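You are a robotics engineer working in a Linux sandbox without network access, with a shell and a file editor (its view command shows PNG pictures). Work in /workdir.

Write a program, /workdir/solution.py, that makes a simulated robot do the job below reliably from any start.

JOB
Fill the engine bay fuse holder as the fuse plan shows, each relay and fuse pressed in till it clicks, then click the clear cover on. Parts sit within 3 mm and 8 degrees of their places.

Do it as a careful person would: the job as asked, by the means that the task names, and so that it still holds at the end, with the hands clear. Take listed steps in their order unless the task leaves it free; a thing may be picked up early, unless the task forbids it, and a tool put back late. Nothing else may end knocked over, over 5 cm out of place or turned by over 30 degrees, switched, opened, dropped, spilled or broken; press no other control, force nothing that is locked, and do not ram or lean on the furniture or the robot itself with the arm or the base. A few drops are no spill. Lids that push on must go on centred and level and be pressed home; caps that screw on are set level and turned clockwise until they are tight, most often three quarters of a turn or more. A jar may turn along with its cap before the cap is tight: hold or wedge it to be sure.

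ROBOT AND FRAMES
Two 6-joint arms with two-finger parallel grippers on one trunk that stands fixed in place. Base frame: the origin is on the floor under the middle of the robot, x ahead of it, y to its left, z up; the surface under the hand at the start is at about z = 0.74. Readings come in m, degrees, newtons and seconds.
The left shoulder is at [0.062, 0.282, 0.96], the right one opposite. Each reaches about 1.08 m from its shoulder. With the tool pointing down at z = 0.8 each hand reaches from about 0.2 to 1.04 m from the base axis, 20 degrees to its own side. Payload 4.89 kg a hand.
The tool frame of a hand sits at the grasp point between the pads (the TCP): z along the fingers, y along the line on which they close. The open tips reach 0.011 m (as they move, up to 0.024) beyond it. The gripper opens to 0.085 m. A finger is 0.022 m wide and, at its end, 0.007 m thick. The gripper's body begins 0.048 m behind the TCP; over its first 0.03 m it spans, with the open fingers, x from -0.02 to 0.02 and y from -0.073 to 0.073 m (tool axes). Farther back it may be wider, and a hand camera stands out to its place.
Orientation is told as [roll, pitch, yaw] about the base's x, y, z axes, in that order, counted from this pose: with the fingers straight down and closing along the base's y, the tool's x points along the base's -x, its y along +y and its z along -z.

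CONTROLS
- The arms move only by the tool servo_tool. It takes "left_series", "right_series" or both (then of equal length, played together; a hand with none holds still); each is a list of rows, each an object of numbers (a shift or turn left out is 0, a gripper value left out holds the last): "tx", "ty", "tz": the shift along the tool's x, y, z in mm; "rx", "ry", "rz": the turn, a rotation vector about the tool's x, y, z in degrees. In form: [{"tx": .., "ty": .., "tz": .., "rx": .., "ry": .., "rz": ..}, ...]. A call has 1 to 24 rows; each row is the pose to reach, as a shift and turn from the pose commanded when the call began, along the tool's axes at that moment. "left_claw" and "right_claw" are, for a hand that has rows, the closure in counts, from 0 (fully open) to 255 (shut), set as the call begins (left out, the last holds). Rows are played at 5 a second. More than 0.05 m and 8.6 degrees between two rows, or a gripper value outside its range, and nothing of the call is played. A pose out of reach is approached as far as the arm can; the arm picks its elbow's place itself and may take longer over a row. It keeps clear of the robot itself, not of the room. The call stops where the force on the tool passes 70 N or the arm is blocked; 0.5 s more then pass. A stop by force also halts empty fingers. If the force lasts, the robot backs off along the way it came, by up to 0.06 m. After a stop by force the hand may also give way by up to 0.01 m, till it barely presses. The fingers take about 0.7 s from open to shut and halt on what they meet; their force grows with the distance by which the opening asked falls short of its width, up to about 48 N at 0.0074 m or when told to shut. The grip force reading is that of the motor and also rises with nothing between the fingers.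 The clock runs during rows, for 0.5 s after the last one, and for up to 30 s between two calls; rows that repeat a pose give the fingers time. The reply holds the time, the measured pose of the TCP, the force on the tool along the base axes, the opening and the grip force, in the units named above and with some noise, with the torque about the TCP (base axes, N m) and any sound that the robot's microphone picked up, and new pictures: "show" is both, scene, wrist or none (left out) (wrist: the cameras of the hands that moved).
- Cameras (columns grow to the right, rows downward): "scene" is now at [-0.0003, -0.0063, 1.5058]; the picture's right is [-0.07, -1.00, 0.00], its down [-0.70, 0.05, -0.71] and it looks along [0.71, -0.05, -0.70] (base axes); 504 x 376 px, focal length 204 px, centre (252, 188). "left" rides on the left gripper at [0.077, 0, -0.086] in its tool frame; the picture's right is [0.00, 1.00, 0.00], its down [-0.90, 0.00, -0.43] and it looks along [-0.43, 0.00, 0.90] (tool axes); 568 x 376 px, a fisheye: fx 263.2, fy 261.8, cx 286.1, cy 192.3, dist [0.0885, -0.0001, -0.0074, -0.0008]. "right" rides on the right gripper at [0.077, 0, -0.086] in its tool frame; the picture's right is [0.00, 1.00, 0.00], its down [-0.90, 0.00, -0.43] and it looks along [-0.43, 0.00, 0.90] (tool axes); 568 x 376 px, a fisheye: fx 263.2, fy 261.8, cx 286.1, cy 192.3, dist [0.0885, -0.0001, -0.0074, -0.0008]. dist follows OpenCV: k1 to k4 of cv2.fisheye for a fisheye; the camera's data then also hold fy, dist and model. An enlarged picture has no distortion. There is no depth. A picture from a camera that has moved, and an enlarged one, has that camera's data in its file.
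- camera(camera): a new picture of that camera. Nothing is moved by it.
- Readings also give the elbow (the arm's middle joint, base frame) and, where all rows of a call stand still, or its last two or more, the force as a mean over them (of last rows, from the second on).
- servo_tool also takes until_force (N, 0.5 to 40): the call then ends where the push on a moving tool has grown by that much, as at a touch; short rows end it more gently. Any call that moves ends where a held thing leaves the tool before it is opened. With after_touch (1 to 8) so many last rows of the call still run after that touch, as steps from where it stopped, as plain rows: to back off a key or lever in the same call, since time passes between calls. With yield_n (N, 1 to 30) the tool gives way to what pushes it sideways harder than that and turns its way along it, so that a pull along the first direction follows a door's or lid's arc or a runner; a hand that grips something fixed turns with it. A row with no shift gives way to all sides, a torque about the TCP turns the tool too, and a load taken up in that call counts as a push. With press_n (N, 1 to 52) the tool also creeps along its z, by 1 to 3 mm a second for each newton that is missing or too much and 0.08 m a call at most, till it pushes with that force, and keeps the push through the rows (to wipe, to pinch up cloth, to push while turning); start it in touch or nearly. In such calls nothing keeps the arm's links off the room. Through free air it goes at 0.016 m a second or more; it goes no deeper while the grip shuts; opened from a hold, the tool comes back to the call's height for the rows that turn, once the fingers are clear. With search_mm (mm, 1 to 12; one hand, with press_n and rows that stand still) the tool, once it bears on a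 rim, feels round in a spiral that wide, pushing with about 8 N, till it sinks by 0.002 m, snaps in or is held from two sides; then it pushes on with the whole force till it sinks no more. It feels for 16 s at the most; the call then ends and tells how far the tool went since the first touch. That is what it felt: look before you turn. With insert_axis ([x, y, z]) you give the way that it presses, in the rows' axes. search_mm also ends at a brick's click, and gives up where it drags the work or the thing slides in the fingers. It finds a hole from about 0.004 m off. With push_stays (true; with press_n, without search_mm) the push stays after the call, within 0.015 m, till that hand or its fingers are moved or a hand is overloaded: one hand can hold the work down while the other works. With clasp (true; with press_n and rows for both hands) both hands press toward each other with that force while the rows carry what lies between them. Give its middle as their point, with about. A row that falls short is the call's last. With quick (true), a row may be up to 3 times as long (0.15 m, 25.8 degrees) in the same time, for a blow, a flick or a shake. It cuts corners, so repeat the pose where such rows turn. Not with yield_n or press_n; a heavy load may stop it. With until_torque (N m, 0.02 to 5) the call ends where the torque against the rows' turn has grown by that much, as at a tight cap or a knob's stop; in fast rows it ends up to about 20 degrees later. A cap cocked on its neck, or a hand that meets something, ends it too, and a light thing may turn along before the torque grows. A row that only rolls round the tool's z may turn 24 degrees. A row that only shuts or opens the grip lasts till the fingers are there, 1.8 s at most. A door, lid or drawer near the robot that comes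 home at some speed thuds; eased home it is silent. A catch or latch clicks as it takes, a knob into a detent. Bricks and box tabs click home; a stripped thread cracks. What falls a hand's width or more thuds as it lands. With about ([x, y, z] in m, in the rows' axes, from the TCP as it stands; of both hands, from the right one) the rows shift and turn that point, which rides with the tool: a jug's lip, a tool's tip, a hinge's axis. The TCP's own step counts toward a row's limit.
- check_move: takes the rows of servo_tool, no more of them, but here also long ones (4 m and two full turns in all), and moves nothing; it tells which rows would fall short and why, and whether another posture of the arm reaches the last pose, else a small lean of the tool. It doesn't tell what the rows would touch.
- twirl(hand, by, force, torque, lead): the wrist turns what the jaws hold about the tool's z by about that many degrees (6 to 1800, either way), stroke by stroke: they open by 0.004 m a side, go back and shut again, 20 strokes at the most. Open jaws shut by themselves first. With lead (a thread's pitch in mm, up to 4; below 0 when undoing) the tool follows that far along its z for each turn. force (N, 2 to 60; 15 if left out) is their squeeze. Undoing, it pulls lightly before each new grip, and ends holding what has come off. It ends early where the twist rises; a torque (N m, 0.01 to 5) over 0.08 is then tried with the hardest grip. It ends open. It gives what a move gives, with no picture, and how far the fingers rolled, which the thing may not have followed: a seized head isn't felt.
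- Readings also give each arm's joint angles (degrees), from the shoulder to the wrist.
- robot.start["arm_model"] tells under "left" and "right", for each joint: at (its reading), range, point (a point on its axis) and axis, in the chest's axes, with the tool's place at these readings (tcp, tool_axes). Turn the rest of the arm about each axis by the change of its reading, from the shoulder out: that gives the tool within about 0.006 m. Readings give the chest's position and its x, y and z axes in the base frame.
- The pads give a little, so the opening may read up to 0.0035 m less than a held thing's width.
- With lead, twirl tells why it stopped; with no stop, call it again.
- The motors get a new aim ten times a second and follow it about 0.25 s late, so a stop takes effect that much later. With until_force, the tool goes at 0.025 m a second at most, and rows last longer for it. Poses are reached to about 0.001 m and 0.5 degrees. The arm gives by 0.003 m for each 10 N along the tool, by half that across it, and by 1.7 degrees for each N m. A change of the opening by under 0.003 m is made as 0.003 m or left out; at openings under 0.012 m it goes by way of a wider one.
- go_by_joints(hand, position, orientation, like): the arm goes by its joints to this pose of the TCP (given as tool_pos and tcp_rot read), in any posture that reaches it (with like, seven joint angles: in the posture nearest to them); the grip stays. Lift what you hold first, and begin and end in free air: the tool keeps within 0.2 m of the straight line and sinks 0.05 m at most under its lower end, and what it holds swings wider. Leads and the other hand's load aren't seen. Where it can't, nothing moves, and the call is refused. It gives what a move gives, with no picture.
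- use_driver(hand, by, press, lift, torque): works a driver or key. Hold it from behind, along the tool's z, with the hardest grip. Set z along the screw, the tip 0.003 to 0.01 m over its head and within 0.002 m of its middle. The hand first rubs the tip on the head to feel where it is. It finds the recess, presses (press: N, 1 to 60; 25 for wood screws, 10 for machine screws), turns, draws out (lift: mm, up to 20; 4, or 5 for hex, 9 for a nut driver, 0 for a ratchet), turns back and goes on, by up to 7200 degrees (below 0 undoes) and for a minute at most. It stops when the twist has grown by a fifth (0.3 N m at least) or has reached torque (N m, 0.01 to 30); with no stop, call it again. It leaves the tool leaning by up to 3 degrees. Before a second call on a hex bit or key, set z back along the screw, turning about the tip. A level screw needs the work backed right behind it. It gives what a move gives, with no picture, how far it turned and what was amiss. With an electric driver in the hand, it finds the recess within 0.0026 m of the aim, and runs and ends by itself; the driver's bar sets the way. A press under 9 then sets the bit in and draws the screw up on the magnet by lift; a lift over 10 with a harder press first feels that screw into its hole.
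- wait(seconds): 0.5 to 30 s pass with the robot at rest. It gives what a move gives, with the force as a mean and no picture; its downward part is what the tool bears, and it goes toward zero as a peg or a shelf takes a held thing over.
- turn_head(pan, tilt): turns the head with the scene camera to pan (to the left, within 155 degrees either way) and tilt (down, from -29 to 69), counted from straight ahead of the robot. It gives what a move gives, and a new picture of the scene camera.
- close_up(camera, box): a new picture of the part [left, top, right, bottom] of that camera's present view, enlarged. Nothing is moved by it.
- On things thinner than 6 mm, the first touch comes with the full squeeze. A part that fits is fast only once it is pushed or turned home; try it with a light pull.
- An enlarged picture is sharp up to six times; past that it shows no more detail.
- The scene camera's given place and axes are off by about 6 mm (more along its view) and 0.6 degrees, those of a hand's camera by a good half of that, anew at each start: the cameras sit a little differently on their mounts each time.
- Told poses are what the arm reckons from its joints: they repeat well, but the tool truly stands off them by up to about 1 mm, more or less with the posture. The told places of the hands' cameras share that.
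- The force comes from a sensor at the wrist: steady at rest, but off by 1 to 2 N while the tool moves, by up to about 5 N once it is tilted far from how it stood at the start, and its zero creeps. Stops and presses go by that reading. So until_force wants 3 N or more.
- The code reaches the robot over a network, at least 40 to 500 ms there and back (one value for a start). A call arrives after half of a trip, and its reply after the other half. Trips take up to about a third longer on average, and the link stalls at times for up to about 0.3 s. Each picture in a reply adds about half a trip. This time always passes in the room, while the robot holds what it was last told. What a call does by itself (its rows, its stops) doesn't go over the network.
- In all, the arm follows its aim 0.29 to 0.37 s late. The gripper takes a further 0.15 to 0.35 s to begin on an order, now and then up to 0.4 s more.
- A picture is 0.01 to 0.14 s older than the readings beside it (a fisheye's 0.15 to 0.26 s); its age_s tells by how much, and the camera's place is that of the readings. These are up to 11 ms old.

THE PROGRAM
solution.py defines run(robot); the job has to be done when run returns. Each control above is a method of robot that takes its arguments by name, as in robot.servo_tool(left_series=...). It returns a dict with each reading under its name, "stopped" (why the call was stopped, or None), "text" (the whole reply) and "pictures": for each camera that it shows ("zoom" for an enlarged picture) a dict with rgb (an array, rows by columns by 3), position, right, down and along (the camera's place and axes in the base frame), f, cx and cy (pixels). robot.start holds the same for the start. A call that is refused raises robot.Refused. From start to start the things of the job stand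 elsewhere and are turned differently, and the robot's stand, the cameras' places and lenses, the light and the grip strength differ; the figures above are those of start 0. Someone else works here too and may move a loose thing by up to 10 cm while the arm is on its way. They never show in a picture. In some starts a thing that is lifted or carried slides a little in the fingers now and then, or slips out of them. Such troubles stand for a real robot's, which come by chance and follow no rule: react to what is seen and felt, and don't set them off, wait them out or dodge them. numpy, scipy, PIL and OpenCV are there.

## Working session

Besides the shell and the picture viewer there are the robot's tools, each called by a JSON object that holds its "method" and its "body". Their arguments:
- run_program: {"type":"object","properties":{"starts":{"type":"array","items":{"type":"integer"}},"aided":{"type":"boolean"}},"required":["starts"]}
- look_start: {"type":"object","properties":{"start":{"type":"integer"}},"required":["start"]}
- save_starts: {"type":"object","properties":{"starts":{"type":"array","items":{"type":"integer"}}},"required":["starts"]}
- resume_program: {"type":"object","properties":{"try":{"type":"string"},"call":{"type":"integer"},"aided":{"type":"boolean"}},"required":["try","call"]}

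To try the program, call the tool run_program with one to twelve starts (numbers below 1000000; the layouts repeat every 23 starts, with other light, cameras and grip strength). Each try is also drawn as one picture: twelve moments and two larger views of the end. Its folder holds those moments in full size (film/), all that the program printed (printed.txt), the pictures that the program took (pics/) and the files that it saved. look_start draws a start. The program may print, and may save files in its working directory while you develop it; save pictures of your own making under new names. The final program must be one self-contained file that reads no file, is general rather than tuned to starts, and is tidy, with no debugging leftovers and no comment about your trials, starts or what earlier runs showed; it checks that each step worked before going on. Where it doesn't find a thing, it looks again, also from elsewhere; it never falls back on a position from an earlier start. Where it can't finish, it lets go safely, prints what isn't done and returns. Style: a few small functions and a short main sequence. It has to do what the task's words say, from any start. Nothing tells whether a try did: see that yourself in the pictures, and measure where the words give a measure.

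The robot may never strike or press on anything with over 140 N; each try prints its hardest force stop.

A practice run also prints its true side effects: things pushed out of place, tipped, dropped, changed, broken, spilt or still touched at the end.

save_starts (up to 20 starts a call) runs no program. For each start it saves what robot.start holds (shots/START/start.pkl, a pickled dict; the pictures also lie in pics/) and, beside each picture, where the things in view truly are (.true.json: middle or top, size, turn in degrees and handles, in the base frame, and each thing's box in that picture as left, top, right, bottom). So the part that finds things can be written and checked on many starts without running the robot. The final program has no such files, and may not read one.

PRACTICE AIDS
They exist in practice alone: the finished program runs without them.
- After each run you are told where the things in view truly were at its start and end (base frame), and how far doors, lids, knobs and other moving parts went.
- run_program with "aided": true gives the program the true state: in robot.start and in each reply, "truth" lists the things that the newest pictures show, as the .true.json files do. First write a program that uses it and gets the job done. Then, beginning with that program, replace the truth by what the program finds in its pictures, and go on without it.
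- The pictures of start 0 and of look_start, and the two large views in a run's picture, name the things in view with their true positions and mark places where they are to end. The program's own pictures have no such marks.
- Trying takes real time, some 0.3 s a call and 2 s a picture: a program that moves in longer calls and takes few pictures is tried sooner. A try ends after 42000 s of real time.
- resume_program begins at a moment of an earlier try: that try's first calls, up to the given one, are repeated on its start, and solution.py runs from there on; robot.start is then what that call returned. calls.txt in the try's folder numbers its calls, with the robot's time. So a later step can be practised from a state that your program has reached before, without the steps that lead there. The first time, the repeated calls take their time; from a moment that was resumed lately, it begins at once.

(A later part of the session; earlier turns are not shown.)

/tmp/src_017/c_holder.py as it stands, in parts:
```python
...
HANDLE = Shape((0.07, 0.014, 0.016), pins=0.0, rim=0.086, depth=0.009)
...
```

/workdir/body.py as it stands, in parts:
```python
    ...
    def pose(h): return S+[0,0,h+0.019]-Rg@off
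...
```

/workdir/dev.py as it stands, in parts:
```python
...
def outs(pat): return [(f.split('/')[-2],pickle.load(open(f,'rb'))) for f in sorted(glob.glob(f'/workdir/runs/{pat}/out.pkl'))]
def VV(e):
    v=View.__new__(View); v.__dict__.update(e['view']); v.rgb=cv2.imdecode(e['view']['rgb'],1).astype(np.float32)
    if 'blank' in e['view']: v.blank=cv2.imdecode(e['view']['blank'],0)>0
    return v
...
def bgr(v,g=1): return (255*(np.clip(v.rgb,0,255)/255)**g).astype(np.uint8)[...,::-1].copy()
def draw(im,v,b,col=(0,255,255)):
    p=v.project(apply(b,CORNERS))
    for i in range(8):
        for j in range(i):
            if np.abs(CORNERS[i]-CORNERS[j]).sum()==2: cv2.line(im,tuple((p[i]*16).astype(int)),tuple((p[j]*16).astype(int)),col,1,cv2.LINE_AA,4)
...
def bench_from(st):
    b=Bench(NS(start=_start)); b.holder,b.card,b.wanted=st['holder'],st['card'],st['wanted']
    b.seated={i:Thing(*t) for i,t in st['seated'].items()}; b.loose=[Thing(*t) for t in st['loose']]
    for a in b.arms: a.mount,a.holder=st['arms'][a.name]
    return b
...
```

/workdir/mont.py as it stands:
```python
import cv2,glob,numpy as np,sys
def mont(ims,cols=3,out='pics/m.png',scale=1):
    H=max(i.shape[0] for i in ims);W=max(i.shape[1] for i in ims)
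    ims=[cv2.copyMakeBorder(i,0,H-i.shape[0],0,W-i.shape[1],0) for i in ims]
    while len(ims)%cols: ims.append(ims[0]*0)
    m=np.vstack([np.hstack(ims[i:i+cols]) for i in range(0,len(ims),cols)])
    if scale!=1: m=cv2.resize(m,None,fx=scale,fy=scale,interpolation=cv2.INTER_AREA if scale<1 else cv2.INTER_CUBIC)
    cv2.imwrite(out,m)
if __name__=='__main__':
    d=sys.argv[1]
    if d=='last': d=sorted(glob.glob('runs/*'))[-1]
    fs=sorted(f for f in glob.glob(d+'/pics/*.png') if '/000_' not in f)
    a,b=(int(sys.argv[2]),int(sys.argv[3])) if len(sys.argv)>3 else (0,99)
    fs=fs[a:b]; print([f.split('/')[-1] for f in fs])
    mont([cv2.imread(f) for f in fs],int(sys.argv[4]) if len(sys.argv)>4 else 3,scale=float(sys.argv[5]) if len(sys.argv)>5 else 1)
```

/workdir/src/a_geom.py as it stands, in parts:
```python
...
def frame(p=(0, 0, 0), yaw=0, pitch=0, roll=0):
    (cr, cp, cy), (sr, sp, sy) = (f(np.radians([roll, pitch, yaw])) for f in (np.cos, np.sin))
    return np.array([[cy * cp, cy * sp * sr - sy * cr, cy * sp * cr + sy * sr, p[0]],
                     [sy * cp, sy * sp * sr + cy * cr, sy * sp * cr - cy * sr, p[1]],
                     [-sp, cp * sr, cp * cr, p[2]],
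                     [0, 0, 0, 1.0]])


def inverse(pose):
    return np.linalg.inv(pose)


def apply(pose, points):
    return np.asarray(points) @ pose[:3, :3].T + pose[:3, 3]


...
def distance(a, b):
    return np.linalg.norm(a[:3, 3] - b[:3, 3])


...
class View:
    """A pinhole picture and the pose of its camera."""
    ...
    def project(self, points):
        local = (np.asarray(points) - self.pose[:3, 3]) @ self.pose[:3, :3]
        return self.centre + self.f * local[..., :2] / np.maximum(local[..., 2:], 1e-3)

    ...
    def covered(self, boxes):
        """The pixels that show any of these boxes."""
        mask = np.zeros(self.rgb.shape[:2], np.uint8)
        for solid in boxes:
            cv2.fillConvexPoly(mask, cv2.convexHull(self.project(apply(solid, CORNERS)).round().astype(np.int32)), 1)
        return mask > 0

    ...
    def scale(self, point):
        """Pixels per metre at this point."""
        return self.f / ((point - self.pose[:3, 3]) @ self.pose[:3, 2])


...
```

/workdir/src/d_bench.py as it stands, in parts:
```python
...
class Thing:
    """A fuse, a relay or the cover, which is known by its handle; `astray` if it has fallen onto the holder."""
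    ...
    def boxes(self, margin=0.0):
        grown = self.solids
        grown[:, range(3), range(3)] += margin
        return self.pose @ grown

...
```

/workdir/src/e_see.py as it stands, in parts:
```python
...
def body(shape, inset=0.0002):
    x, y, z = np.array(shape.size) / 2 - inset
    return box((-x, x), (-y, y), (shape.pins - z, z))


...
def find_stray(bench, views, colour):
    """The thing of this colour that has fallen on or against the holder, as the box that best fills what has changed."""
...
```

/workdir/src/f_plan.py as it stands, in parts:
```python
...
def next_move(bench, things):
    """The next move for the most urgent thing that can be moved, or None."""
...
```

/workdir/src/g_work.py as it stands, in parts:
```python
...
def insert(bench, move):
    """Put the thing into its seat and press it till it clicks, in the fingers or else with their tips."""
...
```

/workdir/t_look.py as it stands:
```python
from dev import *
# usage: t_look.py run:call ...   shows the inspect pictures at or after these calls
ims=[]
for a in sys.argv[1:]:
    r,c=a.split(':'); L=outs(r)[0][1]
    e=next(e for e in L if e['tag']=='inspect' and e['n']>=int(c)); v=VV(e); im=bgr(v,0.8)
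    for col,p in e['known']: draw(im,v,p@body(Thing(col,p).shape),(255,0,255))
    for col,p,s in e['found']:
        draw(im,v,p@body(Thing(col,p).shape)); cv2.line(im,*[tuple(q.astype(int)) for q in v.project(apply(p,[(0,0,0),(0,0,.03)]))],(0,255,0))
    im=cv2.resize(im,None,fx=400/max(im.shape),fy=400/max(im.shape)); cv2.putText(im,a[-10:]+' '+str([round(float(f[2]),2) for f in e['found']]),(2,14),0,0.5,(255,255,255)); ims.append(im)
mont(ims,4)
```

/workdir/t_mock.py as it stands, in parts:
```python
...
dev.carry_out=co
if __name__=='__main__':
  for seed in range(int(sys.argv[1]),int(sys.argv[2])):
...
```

```bash
cd /workdir && cat > /tmp/a.py <<'E'
import sys; sys.path.insert(0,'/workdir')
from dev import *
import copy
(name,L),=outs('017_start11')
b=bench_from(next(e for e in L if e['tag']=='bench'))
ref=[VV(e) for e in L if e['tag']=='cal'][::2]
for v in ref: v.blank=v.covered([])
b.reference=ref
t=Thing('red',b.holder@frame((-0.024,0.01,0.047),-80,20,5)); now=copy.deepcopy(ref)
for v in now: v.rgb[v.covered(t.boxes())]=(200,40,45)
t0=time.time(); s=find_stray(b,now,'red'); print(time.time()-t0, distance(s.pose,t.pose), (s.pose[:3,:3].T@t.pose[:3,:3]).round(2))
print(find_stray(b,now,'green'))
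b.loose.append(s); t0=time.time(); m=next_move(b,b.loose); print(time.time()-t0,m.thing,m.width,m.least_width,(inverse(b.holder)@s.pose@m.grip).round(3))
E
python3 /tmp/a.py
```

```text
2.359212636947632 0.001554999393594561 [[ 0.16 -0.04 -0.99]
 [-0.01 -1.    0.04]
 [-0.99  0.   -0.16]]
None
0.44073057174682617 red fuse 0.0348 0.016 [[-0.761  0.113  0.639 -0.038]
 [ 0.086  0.994 -0.072  0.012]
 [-0.643 -0.    -0.766  0.071]
 [ 0.     0.     0.     1.   ]]
```

{"method": "run_program", "body": {"starts": [0,4,9,11], "aided": true}}

```text
start 0: the program ran to its end; ended at 4843 s after 1865 calls; force stops 0; side effects: none; picture: runs/018_start0/film.png
truly, at the start (base frame, m): black cube relay middle [0.743, -0.325, 0.752], turned -41.0 degrees; black cube relay middle [0.754, -0.16, 0.752], turned 2.0 degrees; grey cube relay middle [0.671, -0.433, 0.752], turned -88.0 degrees; orange cube relay middle [0.641, -0.027, 0.752], turned -174.0 degrees; grey cube relay middle [0.652, -0.152, 0.752], turned -108.0 degrees; orange cube relay middle [0.768, -0.226, 0.752], turned 41.0 degrees; red cartridge fuse middle [0.784, 0.343, 0.748], turned -170.0 degrees; green cartridge fuse middle [0.935, 0.14, 0.748], turned 133.0 degrees; blue cartridge fuse middle [0.791, 0.213, 0.748], turned 37.0 degrees; yellow cartridge fuse middle [0.738, 0.263, 0.748], turned -13.0 degrees; pink cartridge fuse middle [0.797, 0.073, 0.748], turned 152.0 degrees; blue cartridge fuse middle [0.715, -0.075, 0.748], turned 16.0 degrees; green cartridge fuse middle [0.667, 0.197, 0.748], turned 37.0 degrees; pink cartridge fuse middle [0.67, 0.064, 0.748], turned 8.0 degrees; red cartridge fuse middle [0.68, 0.39, 0.748], turned -120.0 degrees; yellow cartridge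 fuse middle [0.99, 0.291, 0.748], turned 68.0 degrees
truly, at the end (base frame, m): black cube relay middle [0.912, -0.016, 0.792], turned -90.0 degrees; black cube relay middle [0.912, 0.022, 0.792], turned -90.0 degrees; grey cube relay middle [0.912, -0.052, 0.792], turned -90.0 degrees; orange cube relay middle [0.912, -0.088, 0.792], turned -90.0 degrees; grey cube relay middle [0.912, -0.124, 0.792], turned -90.0 degrees; orange cube relay middle [0.912, -0.161, 0.792], turned -90.0 degrees; red cartridge fuse middle [0.862, 0.021, 0.79], turned -90.0 degrees; green cartridge fuse middle [0.818, -0.161, 0.79], turned -90.0 degrees; blue cartridge fuse middle [0.862, -0.161, 0.79], turned -90.0 degrees; yellow cartridge fuse middle [0.862, -0.088, 0.79], turned -90.0 degrees; pink cartridge fuse middle [0.862, -0.125, 0.79], turned -90.0 degrees; blue cartridge fuse middle [0.862, -0.052, 0.79], turned -90.0 degrees; green cartridge fuse middle [0.862, -0.015, 0.791], turned -89.0 degrees; pink cartridge fuse middle [0.818, -0.125, 0.79], turned -90.0 degrees; red cartridge fuse middle [0.818, -0.052, 0.79], turned -90.0 degrees; yellow cartridge fuse middle [0.818, -0.088, 0.79], turned -90.0 degrees
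Looking again: the fingers did not close on the grey relay.
Looking again: test drop.
Looking again: the fingers met something at the grey relay.
Looking again: test drop.
Looking again: the fingers did not close on the black relay.
Looking again: the black relay is not where it was.
Looking again: test drop.
Looking again: the fingers did not close on the grey relay.
Looking again: test drop.
Looking again: test drop.
Looking again: test drop.
Looking again: test drop.
Looking again: the right arm was held up: stopped in row 5 (right hand): the held thing left the tool; the commanded pose is now the measured one.
Looking again: test drop.
Looking again: the green fuse is not where it was.
Looking again: the fingers did not close on the pink fuse.
Looking again: test drop.
Looking again: test drop.
Looking again: test drop.
Looking again: test drop.
Looking again: test drop.
Looking again: the fingers met something at the clear cover.
Looking again: the fingers met something at the clear cover.
Not done: the clear cover is not in its place.
161 lines 23 mishaps 2 slips

start 4: the program ran to its end; ended at 11637 s after 4511 calls; force stops 0; side effects: none; picture: runs/018_start4/film.png
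truly, at the start (base frame, m): black cube relay middle [0.695, -0.575, 0.752], turned 162.0 degrees; black cube relay middle [0.627, -0.354, 0.752], turned 142.0 degrees; grey cube relay middle [0.732, -0.324, 0.752], turned -15.0 degrees; orange cube relay middle [0.808, -0.25, 0.752], turned 111.0 degrees; grey cube relay middle [0.717, -0.165, 0.752], turned 179.0 degrees; orange cube relay middle [0.704, -0.409, 0.752], turned -129.0 degrees; red cartridge fuse middle [0.965, 0.1, 0.748], turned 49.0 degrees; green cartridge fuse middle [0.673, -0.05, 0.748], turned 66.0 degrees; blue cartridge fuse middle [0.768, 0.118, 0.748], turned 27.0 degrees; yellow cartridge fuse middle [0.913, 0.08, 0.748], turned 133.0 degrees; pink cartridge fuse middle [0.701, 0.027, 0.748], turned -59.0 degrees; blue cartridge fuse middle [0.764, 0.05, 0.748], turned -99.0 degrees; green cartridge fuse middle [0.736, -0.077, 0.748], turned -71.0 degrees; pink cartridge fuse middle [0.9, 0.151, 0.748], turned -69.0 degrees; red cartridge fuse middle [0.923, 0.301, 0.748], turned -162.0 degrees; yellow cartridge fuse middle [0.633, -0.002, 0.748], turned 89.0 degrees
truly, at the end (base frame, m): black cube relay middle [0.912, -0.015, 0.792], turned -90.0 degrees; black cube relay middle [0.912, 0.021, 0.792], turned -90.0 degrees; grey cube relay middle [0.912, -0.124, 0.792], turned -90.0 degrees; orange cube relay middle [0.912, -0.088, 0.792], turned -90.0 degrees; grey cube relay middle [0.912, -0.052, 0.793], turned -90.0 degrees; orange cube relay middle [0.912, -0.161, 0.792], turned -90.0 degrees; red cartridge fuse middle [0.862, 0.021, 0.79], turned -90.0 degrees; green cartridge fuse middle [0.862, -0.015, 0.79], turned -90.0 degrees; blue cartridge fuse middle [0.825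, -0.309, 0.748], turned 41.0 degrees; yellow cartridge fuse middle [0.818, -0.088, 0.79], turned -90.0 degrees; pink cartridge fuse middle [0.71, -0.116, 0.754], turned 167.0 degrees; blue cartridge fuse middle [0.862, -0.052, 0.79], turned -91.0 degrees; green cartridge fuse middle [0.683, -0.052, 0.748], turned -24.0 degrees; pink cartridge fuse middle [0.818, -0.015, 0.79], turned -90.0 degrees; red cartridge fuse middle [0.923, 0.301, 0.748], turned -162.0 degrees; yellow cartridge fuse middle [0.862, -0.088, 0.79], turned -90.0 degrees
ain: the fingers did not close on the black relay.
Looking again: the fingers met something at the grey relay.
Looking again: the fingers met something at the grey relay.
Looking again: the fingers met something at the grey relay.
Looking again: the fingers met something at the grey relay.
Looking again: test drop.
Looking again: the green fuse is not where it was.
Looking again: the green fuse is not where it was.
Looking again: the green fuse is not where it was.
Looking again: the green fuse is not where it was.
Looking again: the green fuse is not where it was.
Looking again: the green fuse is not where it was.
Looking again: test drop.
Looking again: test drop.
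Looking again: test drop.
Looking again: test drop.
Looking again: the green fuse is not where it was.
Looking again: the green fuse is not where it was.
Looking again: the green fuse is not where it was.
Looking again: the green fuse is not where it was.
Looking again: the green fuse is not where it was.
Looking again: test drop.
Looking again: the green fuse is not where it was.
Looking again: test drop.
Looking again: the fingers did not close on the pink fuse.
Looking again: the fingers did not close on the pink fuse.
Looking again: the green fuse is not where it was.
Looking again: the green fuse is not where it was.
Looking again: the green fuse is not where it was.
Looking again: the green fuse is not where it was.
Looking again: the green fuse is not where it was.
Looking again: the green fuse is not where it was.
Looking again: the green fuse is not where it was.
Looking again: the green fuse is not where it was.
Looking again: the green fuse is not where it was.
Looking again: the green fuse is not where it was.
Looking again: the green fuse is not where it was.
Looking again: the green fuse is not where it was.
Looking again: the green fuse is not where it was.
Looking again: the green fuse is not where it was.
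Looking again: the green fuse is not where it was.
Looking again: the green fuse is not where it was.
Looking again: the green fuse is not where it was.
Looking again: the green fuse is not where it was.
Looking again: the green fuse is not where it was.
Looking again: the green fuse is not where it was.
Looking again: test drop.
Not done: the pink fuse is not in its place; the blue fuse is not in its place; the red fuse is not in its place; the pink fuse is not in its place; the green fuse is not in its place; the clear cover is not in its place.
187 lines 54 mishaps 1 slips

start 9: the program ran to its end; ended at 3419 s after 1286 calls; force stops 0; side effects: fb brake fuse on the floor; picture: runs/018_start9/film.png
truly, at the start (base frame, m): black cube relay middle [0.766, -0.293, 0.752], turned -20.0 degrees; black cube relay middle [0.745, -0.079, 0.752], turned 142.0 degrees; grey cube relay middle [0.714, -0.143, 0.752], turned -94.0 degrees; orange cube relay middle [0.8, -0.359, 0.752], turned -76.0 degrees; grey cube relay middle [0.644, -0.117, 0.752], turned 1.0 degrees; orange cube relay middle [0.678, -0.227, 0.752], turned 110.0 degrees; red cartridge fuse middle [0.728, 0.339, 0.748], turned -27.0 degrees; green cartridge fuse middle [0.826, 0.297, 0.748], turned 20.0 degrees; blue cartridge fuse middle [0.729, 0.042, 0.748], turned 123.0 degrees; yellow cartridge fuse middle [1.005, 0.144, 0.748], turned -119.0 degrees; pink cartridge fuse middle [0.898, 0.435, 0.748], turned 137.0 degrees; blue cartridge fuse middle [0.67, -0.057, 0.748], turned -14.0 degrees; green cartridge fuse middle [0.646, 0.209, 0.748], turned -80.0 degrees; pink cartridge fuse middle [0.934, 0.377, 0.748], turned -157.0 degrees; red cartridge fuse middle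 [0.815, 0.2, 0.748], turned 56.0 degrees; yellow cartridge fuse middle [0.774, 0.257, 0.748], turned 74.0 degrees
truly, at the end (base frame, m): black cube relay middle [0.912, 0.021, 0.792], turned -90.0 degrees; black cube relay middle [0.912, -0.015, 0.792], turned -90.0 degrees; grey cube relay middle [0.912, -0.052, 0.792], turned -90.0 degrees; orange cube relay middle [0.912, -0.089, 0.792], turned -90.0 degrees; grey cube relay middle [0.912, -0.125, 0.792], turned -90.0 degrees; orange cube relay middle [0.912, -0.162, 0.792], turned -90.0 degrees; red cartridge fuse middle [0.862, 0.021, 0.79], turned -90.0 degrees; green cartridge fuse middle [0.818, 0.021, 0.79], turned -90.0 degrees; blue cartridge fuse middle [0.862, -0.161, 0.79], turned -90.0 degrees; yellow cartridge fuse middle [0.818, -0.088, 0.79], turned -90.0 degrees; pink cartridge fuse middle [0.818, -0.125, 0.79], turned -90.0 degrees; blue cartridge fuse middle [0.862, -0.052, 0.79], turned -90.0 degrees; green cartridge fuse middle [0.818, -0.161, 0.79], turned -90.0 degrees; pink cartridge fuse middle [0.818, -0.015, 0.79], turned -90.0 degrees; red cartridge fuse middle [1.07, 0.069, 0.008], turned -146.0 degrees; yellow cartridge fuse middle [0.862, -0.088, 0.79], turned -91.0 degrees
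Looking again: the fingers did not close on the grey relay.
Looking again: test drop.
Looking again: test drop.
Looking again: test drop.
Looking again: test drop.
Looking again: test drop.
Looking again: test drop.
Looking again: test drop.
Looking again: the fingers did not close on the green fuse.
Looking again: the fingers did not close on the green fuse.
Looking again: the fingers did not close on the green fuse.
Looking again: test drop.
Looking again: test drop.
Looking again: test drop.
Not done: the red fuse is not in its place; the clear cover is not in its place.
109 lines 14 mishaps 0 slips

start 11: the program ran to its end; ended at 7029 s after 2703 calls; force stops 0; side effects: none; picture: runs/018_start11/film.png
truly, at the start (base frame, m): black cube relay middle [0.642, -0.037, 0.752], turned -32.0 degrees; black cube relay middle [0.729, 0.128, 0.752], turned -123.0 degrees; grey cube relay middle [0.757, 0.02, 0.752], turned -175.0 degrees; orange cube relay middle [0.715, -0.13, 0.752], turned 50.0 degrees; grey cube relay middle [0.808, -0.057, 0.752], turned 85.0 degrees; orange cube relay middle [0.725, -0.049, 0.752], turned -163.0 degrees; red cartridge fuse middle [0.791, 0.391, 0.748], turned -80.0 degrees; green cartridge fuse middle [0.795, 0.324, 0.748], turned -133.0 degrees; blue cartridge fuse middle [0.976, 0.32, 0.748], turned 63.0 degrees; yellow cartridge fuse middle [0.657, 0.29, 0.748], turned -15.0 degrees; pink cartridge fuse middle [0.9, 0.465, 0.748], turned 137.0 degrees; blue cartridge fuse middle [0.897, 0.313, 0.748], turned 59.0 degrees; green cartridge fuse middle [0.963, 0.447, 0.748], turned 3.0 degrees; red cartridge fuse middle [0.685, 0.371, 0.748], turned -163.0 degrees; yellow cartridge fuse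 middle [0.674, 0.468, 0.748], turned 123.0 degrees; pink cartridge fuse middle [0.73, 0.23, 0.748], turned -39.0 degrees
truly, at the end (base frame, m): black cube relay middle [0.885, 0.162, 0.796], turned 180.0 degrees; black cube relay middle [0.912, 0.221, 0.792], turned -90.0 degrees; grey cube relay middle [0.659, 0.11, 0.759], turned 148.0 degrees; orange cube relay middle [0.912, 0.039, 0.792], turned -90.0 degrees; grey cube relay middle [0.808, -0.057, 0.752], turned 85.0 degrees; orange cube relay middle [0.912, 0.111, 0.792], turned -90.0 degrees; red cartridge fuse middle [0.791, 0.391, 0.748], turned -80.0 degrees; green cartridge fuse middle [0.795, 0.324, 0.748], turned -133.0 degrees; blue cartridge fuse middle [0.786, 0.48, 0.748], turned -27.0 degrees; yellow cartridge fuse middle [0.657, 0.29, 0.748], turned -15.0 degrees; pink cartridge fuse middle [0.9, 0.465, 0.748], turned 137.0 degrees; blue cartridge fuse middle [0.645, 0.18, 0.748], turned -32.0 degrees; green cartridge fuse middle [0.963, 0.447, 0.748], turned 3.0 degrees; pink cartridge fuse middle [0.634, 0.058, 0.748], turned 64.0 degrees; red cartridge fuse middle [0.685, 0.371, 0.748], turned -163.0 degrees; yellow cartridge fuse middle [0.674, 0.468, 0.748], turned 123.0 degrees
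 fingers did not close on the black relay.
Looking again: the fingers did not close on the black relay.
Looking again: the fingers did not close on the black relay.
Looking again: the fingers did not close on the black relay.
Looking again: the fingers did not close on the black relay.
Looking again: the fingers met something at the black relay.
Looking again: the fingers did not close on the black relay.
Looking again: the fingers did not close on the black relay.
Looking again: the fingers did not close on the black relay.
Looking again: the fingers did not close on the black relay.
Looking again: the fingers did not close on the black relay.
Looking again: the fingers did not close on the black relay.
Looking again: the fingers did not close on the black relay.
Looking again: the fingers did not close on the black relay.
Looking again: the fingers did not close on the black relay.
Looking again: the fingers did not close on the black relay.
Looking again: the fingers did not close on the black relay.
Looking again: the fingers did not close on the black relay.
Looking again: the fingers did not close on the black relay.
Looking again: the fingers did not close on the black relay.
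Looking again: the fingers did not close on the black relay.
Looking again: the fingers did not close on the black relay.
Looking again: the fingers did not close on the black relay.
Looking again: the fingers did not close on the black relay.
Looking again: the fingers did not close on the black relay.
Looking again: the fingers did not close on the black relay.
Looking again: test drop.
Looking again: the fingers did not close on the grey relay.
Looking again: the fingers did not close on the black relay.
Looking again: the fingers did not close on the black relay.
Looking again: the fingers did not close on the black relay.
Looking again: the black relay has left the fingers.
Not done: the black relay is not in its place; the grey relay is not in its place; the grey relay is not in its place; the red fuse is not in its place; the green fuse is not in its place; the blue fuse is not in its place; the yellow fuse is not in its place; the pink fuse is not in its place; the blue fuse is not in its place; the green fuse is not in its place; the pink fuse is not in its place; the red fuse is not in its place; the yellow fuse is not in its place; the pink fuse is not in its place; the green fuse is not in its place; the clear cover is not in its place.
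139 lines 59 mishaps 1 slips
```

```bash
cd /workdir; for s in 0 9; do echo == $s; grep -n "DROP\|stray\| R \|MISHAP" runs/018_start$s/log.txt | sed 's/ | off [0-9. ]*|/ |/' | cut -c1-200; done
```

```text
== 0
16:169 r grey T 45 | s 1.05 1.03 | seen 1.4 0 | MISHAP
19:207 r grey I4 0 | s 1.01 1.01 | seen 1.2 0 | DROP [ 31. -25. 107.] | MISHAP
20:stray grey [  0. -26.  56.] [0.04 0.47 0.88] 3
21:227 r grey R 0 | MISHAP
22:stray grey [  3. -31.  59.] [-0.34 -0.94  0.06] 2 | 269 survey 17 of 17
23:269 r grey R 0 | short 275 [-1.  0. -5.] 0.5 13 at [ 0.643 -0.12   0.818] | low 0.1 g 2.1 | landed 5.4 [-0.  1. -0.]
27:312 l black I0 22 | s 1.29 1.29 | seen 1.5 0 | DROP [-76. 108.  81.] | MISHAP
28:stray black [ -90. -128.   13.] [0.76 0.54 0.35] 2
29:331 r black R 0 | MISHAP
32:369 l black I0 22 | s 1.11 1.11 | MISHAP
39:450 r grey I2 15 | s 1.09 1.09 | seen 2.6 0 | ERR 2.7 0 | DROP [-58.  13.  81.] | MISHAP
40:stray grey [ -96. -125.   15.] [-0.48  0.54  0.69] 2
41:470 r grey R 40 | MISHAP
52:580 r pink I13 0 | s 1.22 | seen 2.2 1 | DROP [-44. 100.  76.] | MISHAP
53:stray pink [-37.  88.  54.] [-0.05 -0.99  0.15] 3
54:603 l pink R 0 | low -2.3 g -1.0 | landed 3.1 [0. 1. 0.]
61:667 r green I7 0 | s 1.27 | seen 2.1 1 | DROP [-55. 110. 102.] | MISHAP
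62:stray green [-29. 152.   8.] [ 0.34 -0.94  0.  ] 3
63:690 l green R 30 | low -1.3 g 0.3 | landed 4.7 [0. 1. 0.]
71:763 r green I7 0 | s 1.24 | seen 0.8 3 | DROP [-46.  40.  76.] | MISHAP
72:stray green None None 1
84:884 r green I7 0 | s 1.26 | seen 1.0 2 | DROP [-31. 105. 102.] | MISHAP
85:short 894 [-3.  2. -2.] 0.3 24 at [ 0.447 -0.548  1.018] | short 903 [ 1. -1.  4.] 0.5 21 at [ 0.914 -0.236  1.026] | stray green None None 3
90:949 r green I7 0 | s 1.29 | seen 0.7 1 | STOP 955 stopped in row 5 (right hand): the held thing left the tool; | short 955 [-203.   94.   -3.] 149.6 34 at [0.658 0.079 0.829] | MISHAP
95:996 r green I7 8 | s 1.26 | seen 0.7 6 | DROP [-55.  59.  76.] | MISHAP
96:stray green None None 2
101:1076 r green S 0 | s | MISHAP
102:short 1109 [-3. -2.  2.] 0.1 23 at [0.447 0.548 1.022] | stray green None None 1 | stray green None None 1 | 1154 survey 5 of 6
103:1154 r pink T 45 | s 1.04 | seen 1.0 7 | MISHAP
109:1217 r green I7 8 | s 1.28 | seen 2.7 0 | DROP [-78.  43.  76.] | MISHAP
110:stray green None None 2
123:1358 l yellow I15 8 | s 1.24 | seen 1.5 0 | DROP [-42.  42. 102.] | MISHAP
124:stray yellow [-24.  24.  49.] [-0.99  0.09  0.08] 3
125:1376 r yellow R 40 | low 5.2 g -9.9 | landed 1.3 [0. 0. 1.]
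131:1430 r pink I16 8 | s 1.20 | seen 0.1 0 | DROP [ -55. -110.   76.] | MISHAP
132:stray pink None None 2
146:1560 r pink I16 8 | s 1.21 | seen 2.3 0 | DROP [-64. -58.  76.] | MISHAP
147:stray pink [-102.  -13.   10.] [-0.17 -0.99  0.01] 2
148:1582 r pink R 15 | low 0.3 g -0.2 | landed 1.9 [0. 1. 0.]
155:1644 r clear I18 15 | s 1.26 | seen 0.6 0 | DROP [ 27. -60. 147.] | MISHAP
156:stray clear None None 4
157:stray clear None None 4 | short 1734 [-2. -3.  3.] 0.4 22 at [0.893 0.102 1.025] | stray clear [ 44. -61.  97.] [-0.06  0.19  0.98] 2 | 1746 survey 1 of 1
158:1746 r clear R 16 | MISHAP
159:stray clear [ 40. -62. 103.] [-0.03  0.22  0.97] 2 | 1784 survey 1 of 1
160:1784 r clear R 18 | MISHAP
161:stray clear None None 2 | stray clear None None 4 | 1863 survey 0 of 1
== 9
9:133 r grey T 45 | s 1.11 1.12 | seen 1.3 0 | MISHAP
12:172 r grey I2 15 | s 1.00 1.00 | seen 1.2 0 | DROP [51.  4. 81.] | MISHAP
13:stray grey [ 48. -18.  57.] [ 0.12 -0.57  0.81] 3
14:190 r grey R 8 | short 194 [  2.   1. -11.] 0.9 15 at [ 0.725 -0.121  0.818] | low -2.3 g -22.3 | landed 11.4 [ 1.  0. -0.]
19:237 r black I1 22 | s 1.31 1.31 | seen 0.5 0 | DROP [-13.  45.  81.] | MISHAP
20:stray black [-22.  58.  51.] [ 0.72 -0.66  0.21] 3
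21:264 r black R 0 | low -1.8 g -20.5 | landed 24.5 [-1.  0.  0.]
28:338 l black I0 22 | s 1.32 1.32 | seen 1.5 0 | DROP [-46.  96.  81.] | MISHAP
29:stray black [-45.  99.  71.] [ 0.93 -0.06  0.37] 2
30:359 l black R 0 | low 5.6 g -2.4 | landed 4.6 [0. 0. 1.]
38:451 r blue I8 0 | s 1.26 | seen 0.7 0 | DROP [-36.  30.  76.] | MISHAP
39:stray blue [-24.  35.  53.] [-0.09 -0.81  0.58] 2
40:473 r blue R 0 | low 1.7 g -8.5 | landed 14.9 [-1.  0.  0.]
48:544 r pink I10 0 | s 1.20 | seen 1.6 1 | DROP [-56. -33. 102.] | MISHAP
49:stray pink None None 1
56:623 l green I12 0 | s 1.28 | seen 1.3 0 | DROP [-73.  71.  76.] | MISHAP
57:stray green [-118.   72.   13.] [-1.    0.    0.09] 3
58:642 l green R 0 | low 0.7 g -1.8 | landed 1.4 [ 1.  0. -0.]
65:706 l green I12 0 | s 1.25 | seen 0.2 0 | DROP [-50.  97.  76.] | MISHAP
66:stray green [-49.  97.  61.] [ 0.98 -0.18  0.02] 4
67:724 l green R 0 | MISHAP
68:stray green [-49.  97.  61.] [ 0.98 -0.17  0.01] 4 | 766 survey 9 of 9
69:766 l green R 0 | MISHAP
70:short 798 [1. 2. 3.] 0.4 22 at [0.898 0.108 1.025] | stray green [-49.  96.  61.] [0.99 0.14 0.01] 4 | 809 survey 9 of 9
71:809 l green R 8 | MISHAP
72:stray green [-50.  96.  61.] [ 0.99 -0.11  0.03] 3 | 848 survey 9 of 9
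73:848 l green R 0 | low 1.8 g -2.1 | landed 2.5 [0. 0. 1.]
82:932 r blue I8 0 | s 1.23 | seen 1.1 0 | DROP [-56.  29. 102.] | MISHAP
83:stray blue None None 1
91:1026 r blue I11 8 | s 1.26 | seen 1.6 1 | DROP [ -48. -110.   76.] | MISHAP
92:stray blue None None 1
99:1113 r red I14 0 | s 1.30 | seen 0.1 1 | DROP [-58.  82. 102.] | MISHAP
100:THUD 1124 | stray red None None 1
101:stray red None None 1 | stray red None None 1 | 1210 survey 3 of 4
```

```bash
cd /workdir && for s in 4 11; do echo == $s; grep -n "DROP\|stray\| R \|MISHAP" runs/018_start$s/log.txt | sed 's/ | off [0-9. ]*|/ |/; s/short [0-9]* \[[^]]*\] [0-9.]* [0-9]* at \[[^]]*\] | //g' | cut -c1-150 | head -48; done; cat > t_stray.py <<'E'
from dev import *
def cases(pat):
    for name,L in outs(pat):
        H=[i for i,e in enumerate(L) if e['tag']=='holder']; groups=[H[i:i+4] for i in range(0,len(H),4)]
        ref=None
        for g in groups:
            nxt=[]; j=g[-1]+1
            while j<len(L) and L[j]['tag']=='stray': nxt.append(L[j]); j+=1
            if not nxt: ref=g; continue
            for s in nxt: yield name,s,[L[i] for i in ref],[L[i] for i in g]
def crop(im,v,p,r,size=190):
    c=v.project(p); h=r*v.scale(p); M=np.array([[size/2/h,0,size/2-c[0]*size/2/h],[0,size/2/h,size/2-c[1]*size/2/h]])
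    w=View.__new__(View); w.pose=v.pose; w.f=v.f*size/2/h; w.centre=M@[*v.centre,1]
    return cv2.warpAffine(im,M,(size,size),flags=cv2.INTER_CUBIC),w
if __name__=='__main__':
    want=set(map(int,sys.argv[2:])); ims=[]
    for name,s,R,N in cases(sys.argv[1]):
        if s['n'] not in want or s['pose'] is None: continue
        for e in N:
            v=VV(e); t=Thing(s['colour'],s['pose']); im,w=crop(bgr(v,0.6),v,t.pose[:3,3],0.045 if t.shape is not HANDLE else 0.2); draw(im,w,t.pose@(body(t.shape))); 
            cv2.putText(im,f"{name[9:]}:{s['n']}",(2,14),0,0.5,(255,255,0)); ims.append(im)
    mont(ims,8)
E
```

```text
== 4
5:70 l blue S 0 | s | MISHAP
14:159 r grey I4 0 | s 0.97 1.00 | seen 1.6 1 | DROP [-60. -68.  81.] | MISHAP
15:stray grey [-123.   13.   15.] [ 0.89 -0.4   0.23] 3
16:179 r grey R 0 | MISHAP
17:stray green None None 2 | stray green None None 1 | 264 survey 18 of 19
18:264 r grey T 30 | s 1.15 1.15 | seen 0.8 0 | MISHAP
19:stray green None None 2 | stray green None None 1 | 345 survey 18 of 19
20:345 r grey T 30 | s 1.31 1.31 | seen 1.1 0 | MISHAP
21:stray green None None 1 | stray green None None 2 | 423 survey 18 of 19
22:423 l grey T 37 | s 1.20 1.20 | seen 0.2 1 | MISHAP
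23:stray green None None 2 | stray green None None 2 | 503 survey 18 of 19
27:539 r black I1 22 | s 1.40 1.40 | seen 0.8 0 | DROP [-53.  40.  81.] | MISHAP
28:stray black [-116.   -3.    5.] [ 0.69 -0.22  0.69] 3
29:559 r black R 0 | MISHAP
30:stray green None None 1 | stray green None None 1 | 642 survey 17 of 18
31:642 r grey T 30 | s 1.16 1.15 | seen 0.6 1 | MISHAP
32:stray green None None 2 | stray green None None 2 | 723 survey 17 of 18
33:723 r grey T 30 | s 1.31 1.31 | seen 1.1 1 | MISHAP
34:stray green None None 1 | stray green None None 2 | 806 survey 17 of 18
35:806 l grey T 37 | s 1.15 1.15 | seen 1.0 1 | MISHAP
36:stray green None None 1 | stray green None None 1 | 890 survey 17 of 18
37:890 l grey T 37 | s 1.28 1.28 | seen 0.9 2 | MISHAP
38:stray green None None 1 | stray green None None 2 | 970 survey 17 of 18
53:1108 r orange I3 8 | s 1.28 | seen 1.1 0 | DROP [10. 47. 81.] | MISHAP
54:stray orange [18. 52. 61.] [0.99 0.09 0.11] 2
55:1127 r orange R 40 | low 5.6 g -2.9 | landed 5.8 [0. 0. 1.]
57:1154 r green T 45 | s | MISHAP
58:stray green None None 1 | stray green None None 1 | 1236 survey 12 of 13
59:1236 r green T 45 | s | MISHAP
60:stray green None None 1 | stray green None None 1 | 1312 survey 12 of 13
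61:1312 r green T 53 | s | MISHAP
62:stray green None None 1 | stray green None None 1 | 1389 survey 12 of 13
63:1389 r green T 30 | s | MISHAP
64:stray green None None 1 | stray green None None 1 | 1465 survey 12 of 13
66:1468 r green I7 0 | s | MISHAP
67:stray green None None 1 | stray green None None 1 | 1547 survey 12 of 13
68:1547 r green T 30 | s | MISHAP
69:stray green None None 1 | stray green None None 1 | 1623 survey 12 of 13
71:1631 r blue I8 0 | s 1.23 | seen 0.5 3 | DROP [-12.  11.  76.] | MISHAP
72:stray blue [-27.  16.  53.] [-0.47 -0.88  0.08] 2
73:1652 r blue R 0 | low 2.4 g -7.7 | landed 6.5 [0. 1. 0.]
78:1697 r blue I8 0 | s 1.25 | seen 0.6 0 | DROP [-36. -18.  76.] | MISHAP
79:stray blue [-22.  12.  49.] [ 0.68 -0.74  0.03] 2
80:1718 r blue R 0 | low -0.6 g -0.5 | landed 5.8 [0. 1. 0.]
86:1768 r pink I10 0 | s 1.20 | seen 1.3 0 | DROP [-32. -74.  76.] | MISHAP
87:stray pink [-21. -71.  53.] [-0.1  -0.77  0.63] 3
88:1793 r pink R 0 | low -1.1 g -2.8 | landed 8.4 [0. 1. 0.]
95:1863 r blue I11 0 | s 1.24 | seen 0.5 0 | DROP [  -2. -110.   76.] | THUD 1874 | MISHAP
== 11
10:126 l black I0 0 | s 1.25 1.25 | seen 0.9 0 | DROP [-14.  54.  81.] | MISHAP
11:stray black [-38.  54.  50.] [ 0.26 -0.9   0.34] 3
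12:142 l black R 0 | low -1.9 g -14.3 | landed 9.3 [0. 1. 0.]
15:176 l grey T 30 | s 1.12 1.12 | seen 1.7 3 | STOP 185 stopped in row 15 (left hand): the held thing left the tool; | MISHAP
18:218 l black I1 0 | s 1.22 1.22 | seen 1.5 0 | DROP [19. 46. 81.] | MISHAP
19:stray black [-113.  -41.    7.] [-0.62  0.72  0.31] 2
20:241 l black R 30 | MISHAP
21:stray black [-98. -89.   8.] [-0.17  0.93  0.33] 3 | 284 survey 18 of 18
22:284 l black R 0 | MISHAP
23:stray black [-97. -91.   5.] [-0.51 -0.12  0.85] 3 | 328 survey 18 of 18
24:328 l black R 0 | MISHAP
25:stray black [-98. -98.   7.] [-0.23 -0.86  0.45] 3 | 375 survey 18 of 18
26:375 l black R 0 | MISHAP
27:stray black [-98. -89.   6.] [-0.2   0.89  0.41] 3 | 417 survey 18 of 18
28:417 l black R 8 | MISHAP
29:stray black [-111.  -46.    7.] [ 0.52 -0.78  0.35] 3 | 456 survey 18 of 18
30:456 l black R 22 | MISHAP
31:stray black [-98. -90.   7.] [-0.19  0.92  0.33] 3 | 496 survey 18 of 18
32:496 l black R 0 | MISHAP
33:stray black [-115.  -41.    6.] [-0.38  0.82  0.42] 2 | 541 survey 18 of 18
34:541 l black R 22 | MISHAP
35:stray black [-110.  -46.    6.] [0.59 0.67 0.45] 2 | 584 survey 18 of 18
36:584 l black R 40 | MISHAP
37:stray black [-111.  -47.    6.] [0.71 0.55 0.43] 2 | 629 survey 18 of 18
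38:629 l black R 22 | MISHAP
39:stray black [-115.  -42.    7.] [-0.63  0.72  0.29] 3 | 673 survey 18 of 18
40:673 l black R 30 | MISHAP
41:stray black [-98. -99.   9.] [-0.21 -0.86  0.46] 3 | 716 survey 18 of 18
42:716 l black R 0 | MISHAP
43:stray black [-94. -93.   8.] [-0.35  0.92  0.18] 3 | 759 survey 18 of 18
44:759 l black R 0 | MISHAP
45:stray black [-115.  -42.    7.] [-0.54  0.8   0.26] 2 | 802 survey 18 of 18
46:802 l black R 30 | MISHAP
47:stray black [-99. -89.   7.] [-0.15  0.93  0.33] 3 | 844 survey 18 of 18
48:844 l black R 15 | MISHAP
49:stray black [-117.  -43.    6.] [-0.52  0.76  0.39] 3 | 890 survey 18 of 18
50:890 l black R 40 | MISHAP
51:stray black [-111.  -46.    7.] [ 0.69 -0.64  0.34] 2 | 931 survey 18 of 18
52:931 l black R 30 | MISHAP
53:stray black [-117.  -50.    5.] [-0.36 -0.64  0.68] 3 | 972 survey 18 of 18
60:1036 l black R 40 | MISHAP
61:stray black [-103.  -90.    6.] [-0.42 -0.72  0.55] 3 | 1077 survey 16 of 16
62:1077 l black R 0 | MISHAP
63:stray black [-100.  -85.    9.] [0.69 0.7  0.18] 2 | 1120 survey 16 of 16
64:1120 l black R 0 | MISHAP
65:stray black [-103.  -92.    5.] [ 0.21 -0.6   0.77] 3 | 1163 survey 16 of 16
66:1163 l black R 8 | MISHAP
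67:stray black [-99. -93.  12.] [ 0.75 -0.64  0.14] 2 | 1206 survey 16 of 16
```

```bash
cd /workdir && python3 t_look.py 018_start0:169 018_start9:133 018_start0:1154 018_start0:1076 018_start4:264 018_start4:345 018_start4:423 018_start4:642 018_start4:1154 018_start4:1236 018_start4:1468 018_start4:70; sed -n 14,18p runs/018_start0/log.txt | cut -c1-200; sed -n 7,11p runs/018_start9/log.txt | cut -c1-200; sed -n 170,177p runs/018_start0/calls.txt | cut -c1-250
```

```text
146 r orange T 53 | s 1.35 | seen 1.1 2 | low -0.9 g 0.0
156 r orange I3 8 | s 1.28 | seen 1.1 0 | low 7.5 g 0.0 | p14 6.3  | p24 5.0  | p34 4.1  | p44 -0.3 *
169 r grey T 45 | s 1.05 1.03 | seen 1.4 0 | MISHAP
198 survey 17 of 17
198 r grey T 45 | s 1.08 1.08 | seen 1.7 0 | low 0.6 g 0.0
107 r grey T 37 | s 1.10 1.10 | seen 1.6 1 | low 0.9 g 0.1
120 r grey I4 0 | s 1.06 1.06 | seen 1.0 0 | low 10.4 g -0.1 | p14 5.2  | p24 3.5  | p34 -0.2 *
133 r grey T 45 | s 1.11 1.12 | seen 1.3 0 | MISHAP
161 survey 18 of 18
161 r grey T 45 | s 1.10 1.10 | seen 1.4 1 | low -0.5 g 0.1
170 427.3 s servo_tool
171 428.6 s servo_tool
172 428.8 s close_up
173 433.9 s servo_tool
174 436.6 s servo_tool
175 438.2 s servo_tool
176 439.7 s servo_tool
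177 444.9 s servo_tool
```

View /workdir/pics/m.png

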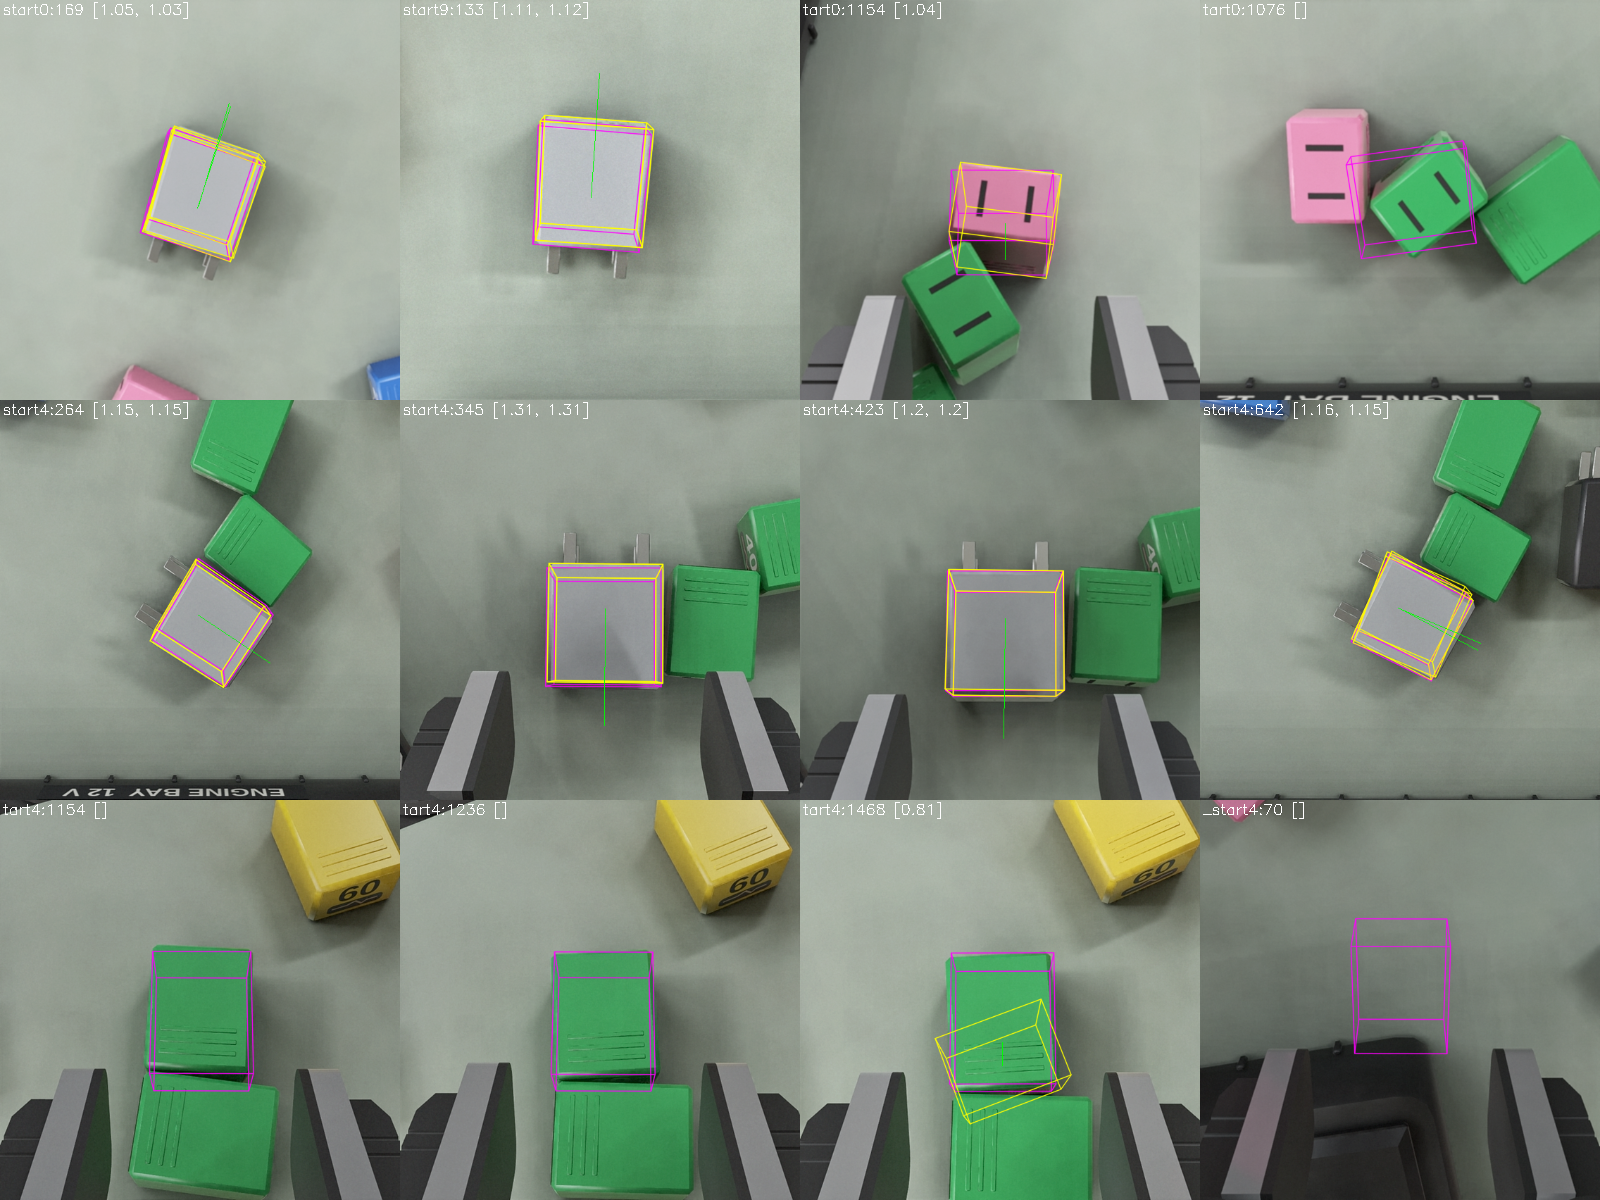

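```bash
cd /workdir && cat > /tmp/a.py <<'E'
import sys; sys.path.insert(0,'/workdir')
from t_stray import *
ims=[]; seen=set()
for name,s,R,N in cases('018_*'):
    if s['pose'] is None: continue
    loc=apply(inverse(N[0]['state']['holder']),s['pose'][:3,3])
    key=(name,s['colour'],tuple(np.round(loc/0.02)))
    if loc[2]<0.03 or key in seen or s['colour']=='clear': continue
    seen.add(key)
    for e in N:
        v=VV(e); t=Thing(s['colour'],s['pose']); im,w=crop(bgr(v,0.6),v,t.pose[:3,3],0.04); draw(im,w,t.pose@(body(t.shape))); 
        cv2.putText(im,f"{name[9:]}:{s['n']}",(2,14),0,0.5,(255,255,0)); ims.append(im)
mont(ims,8)
E
python3 /tmp/a.py
```

```text
(no output)
```

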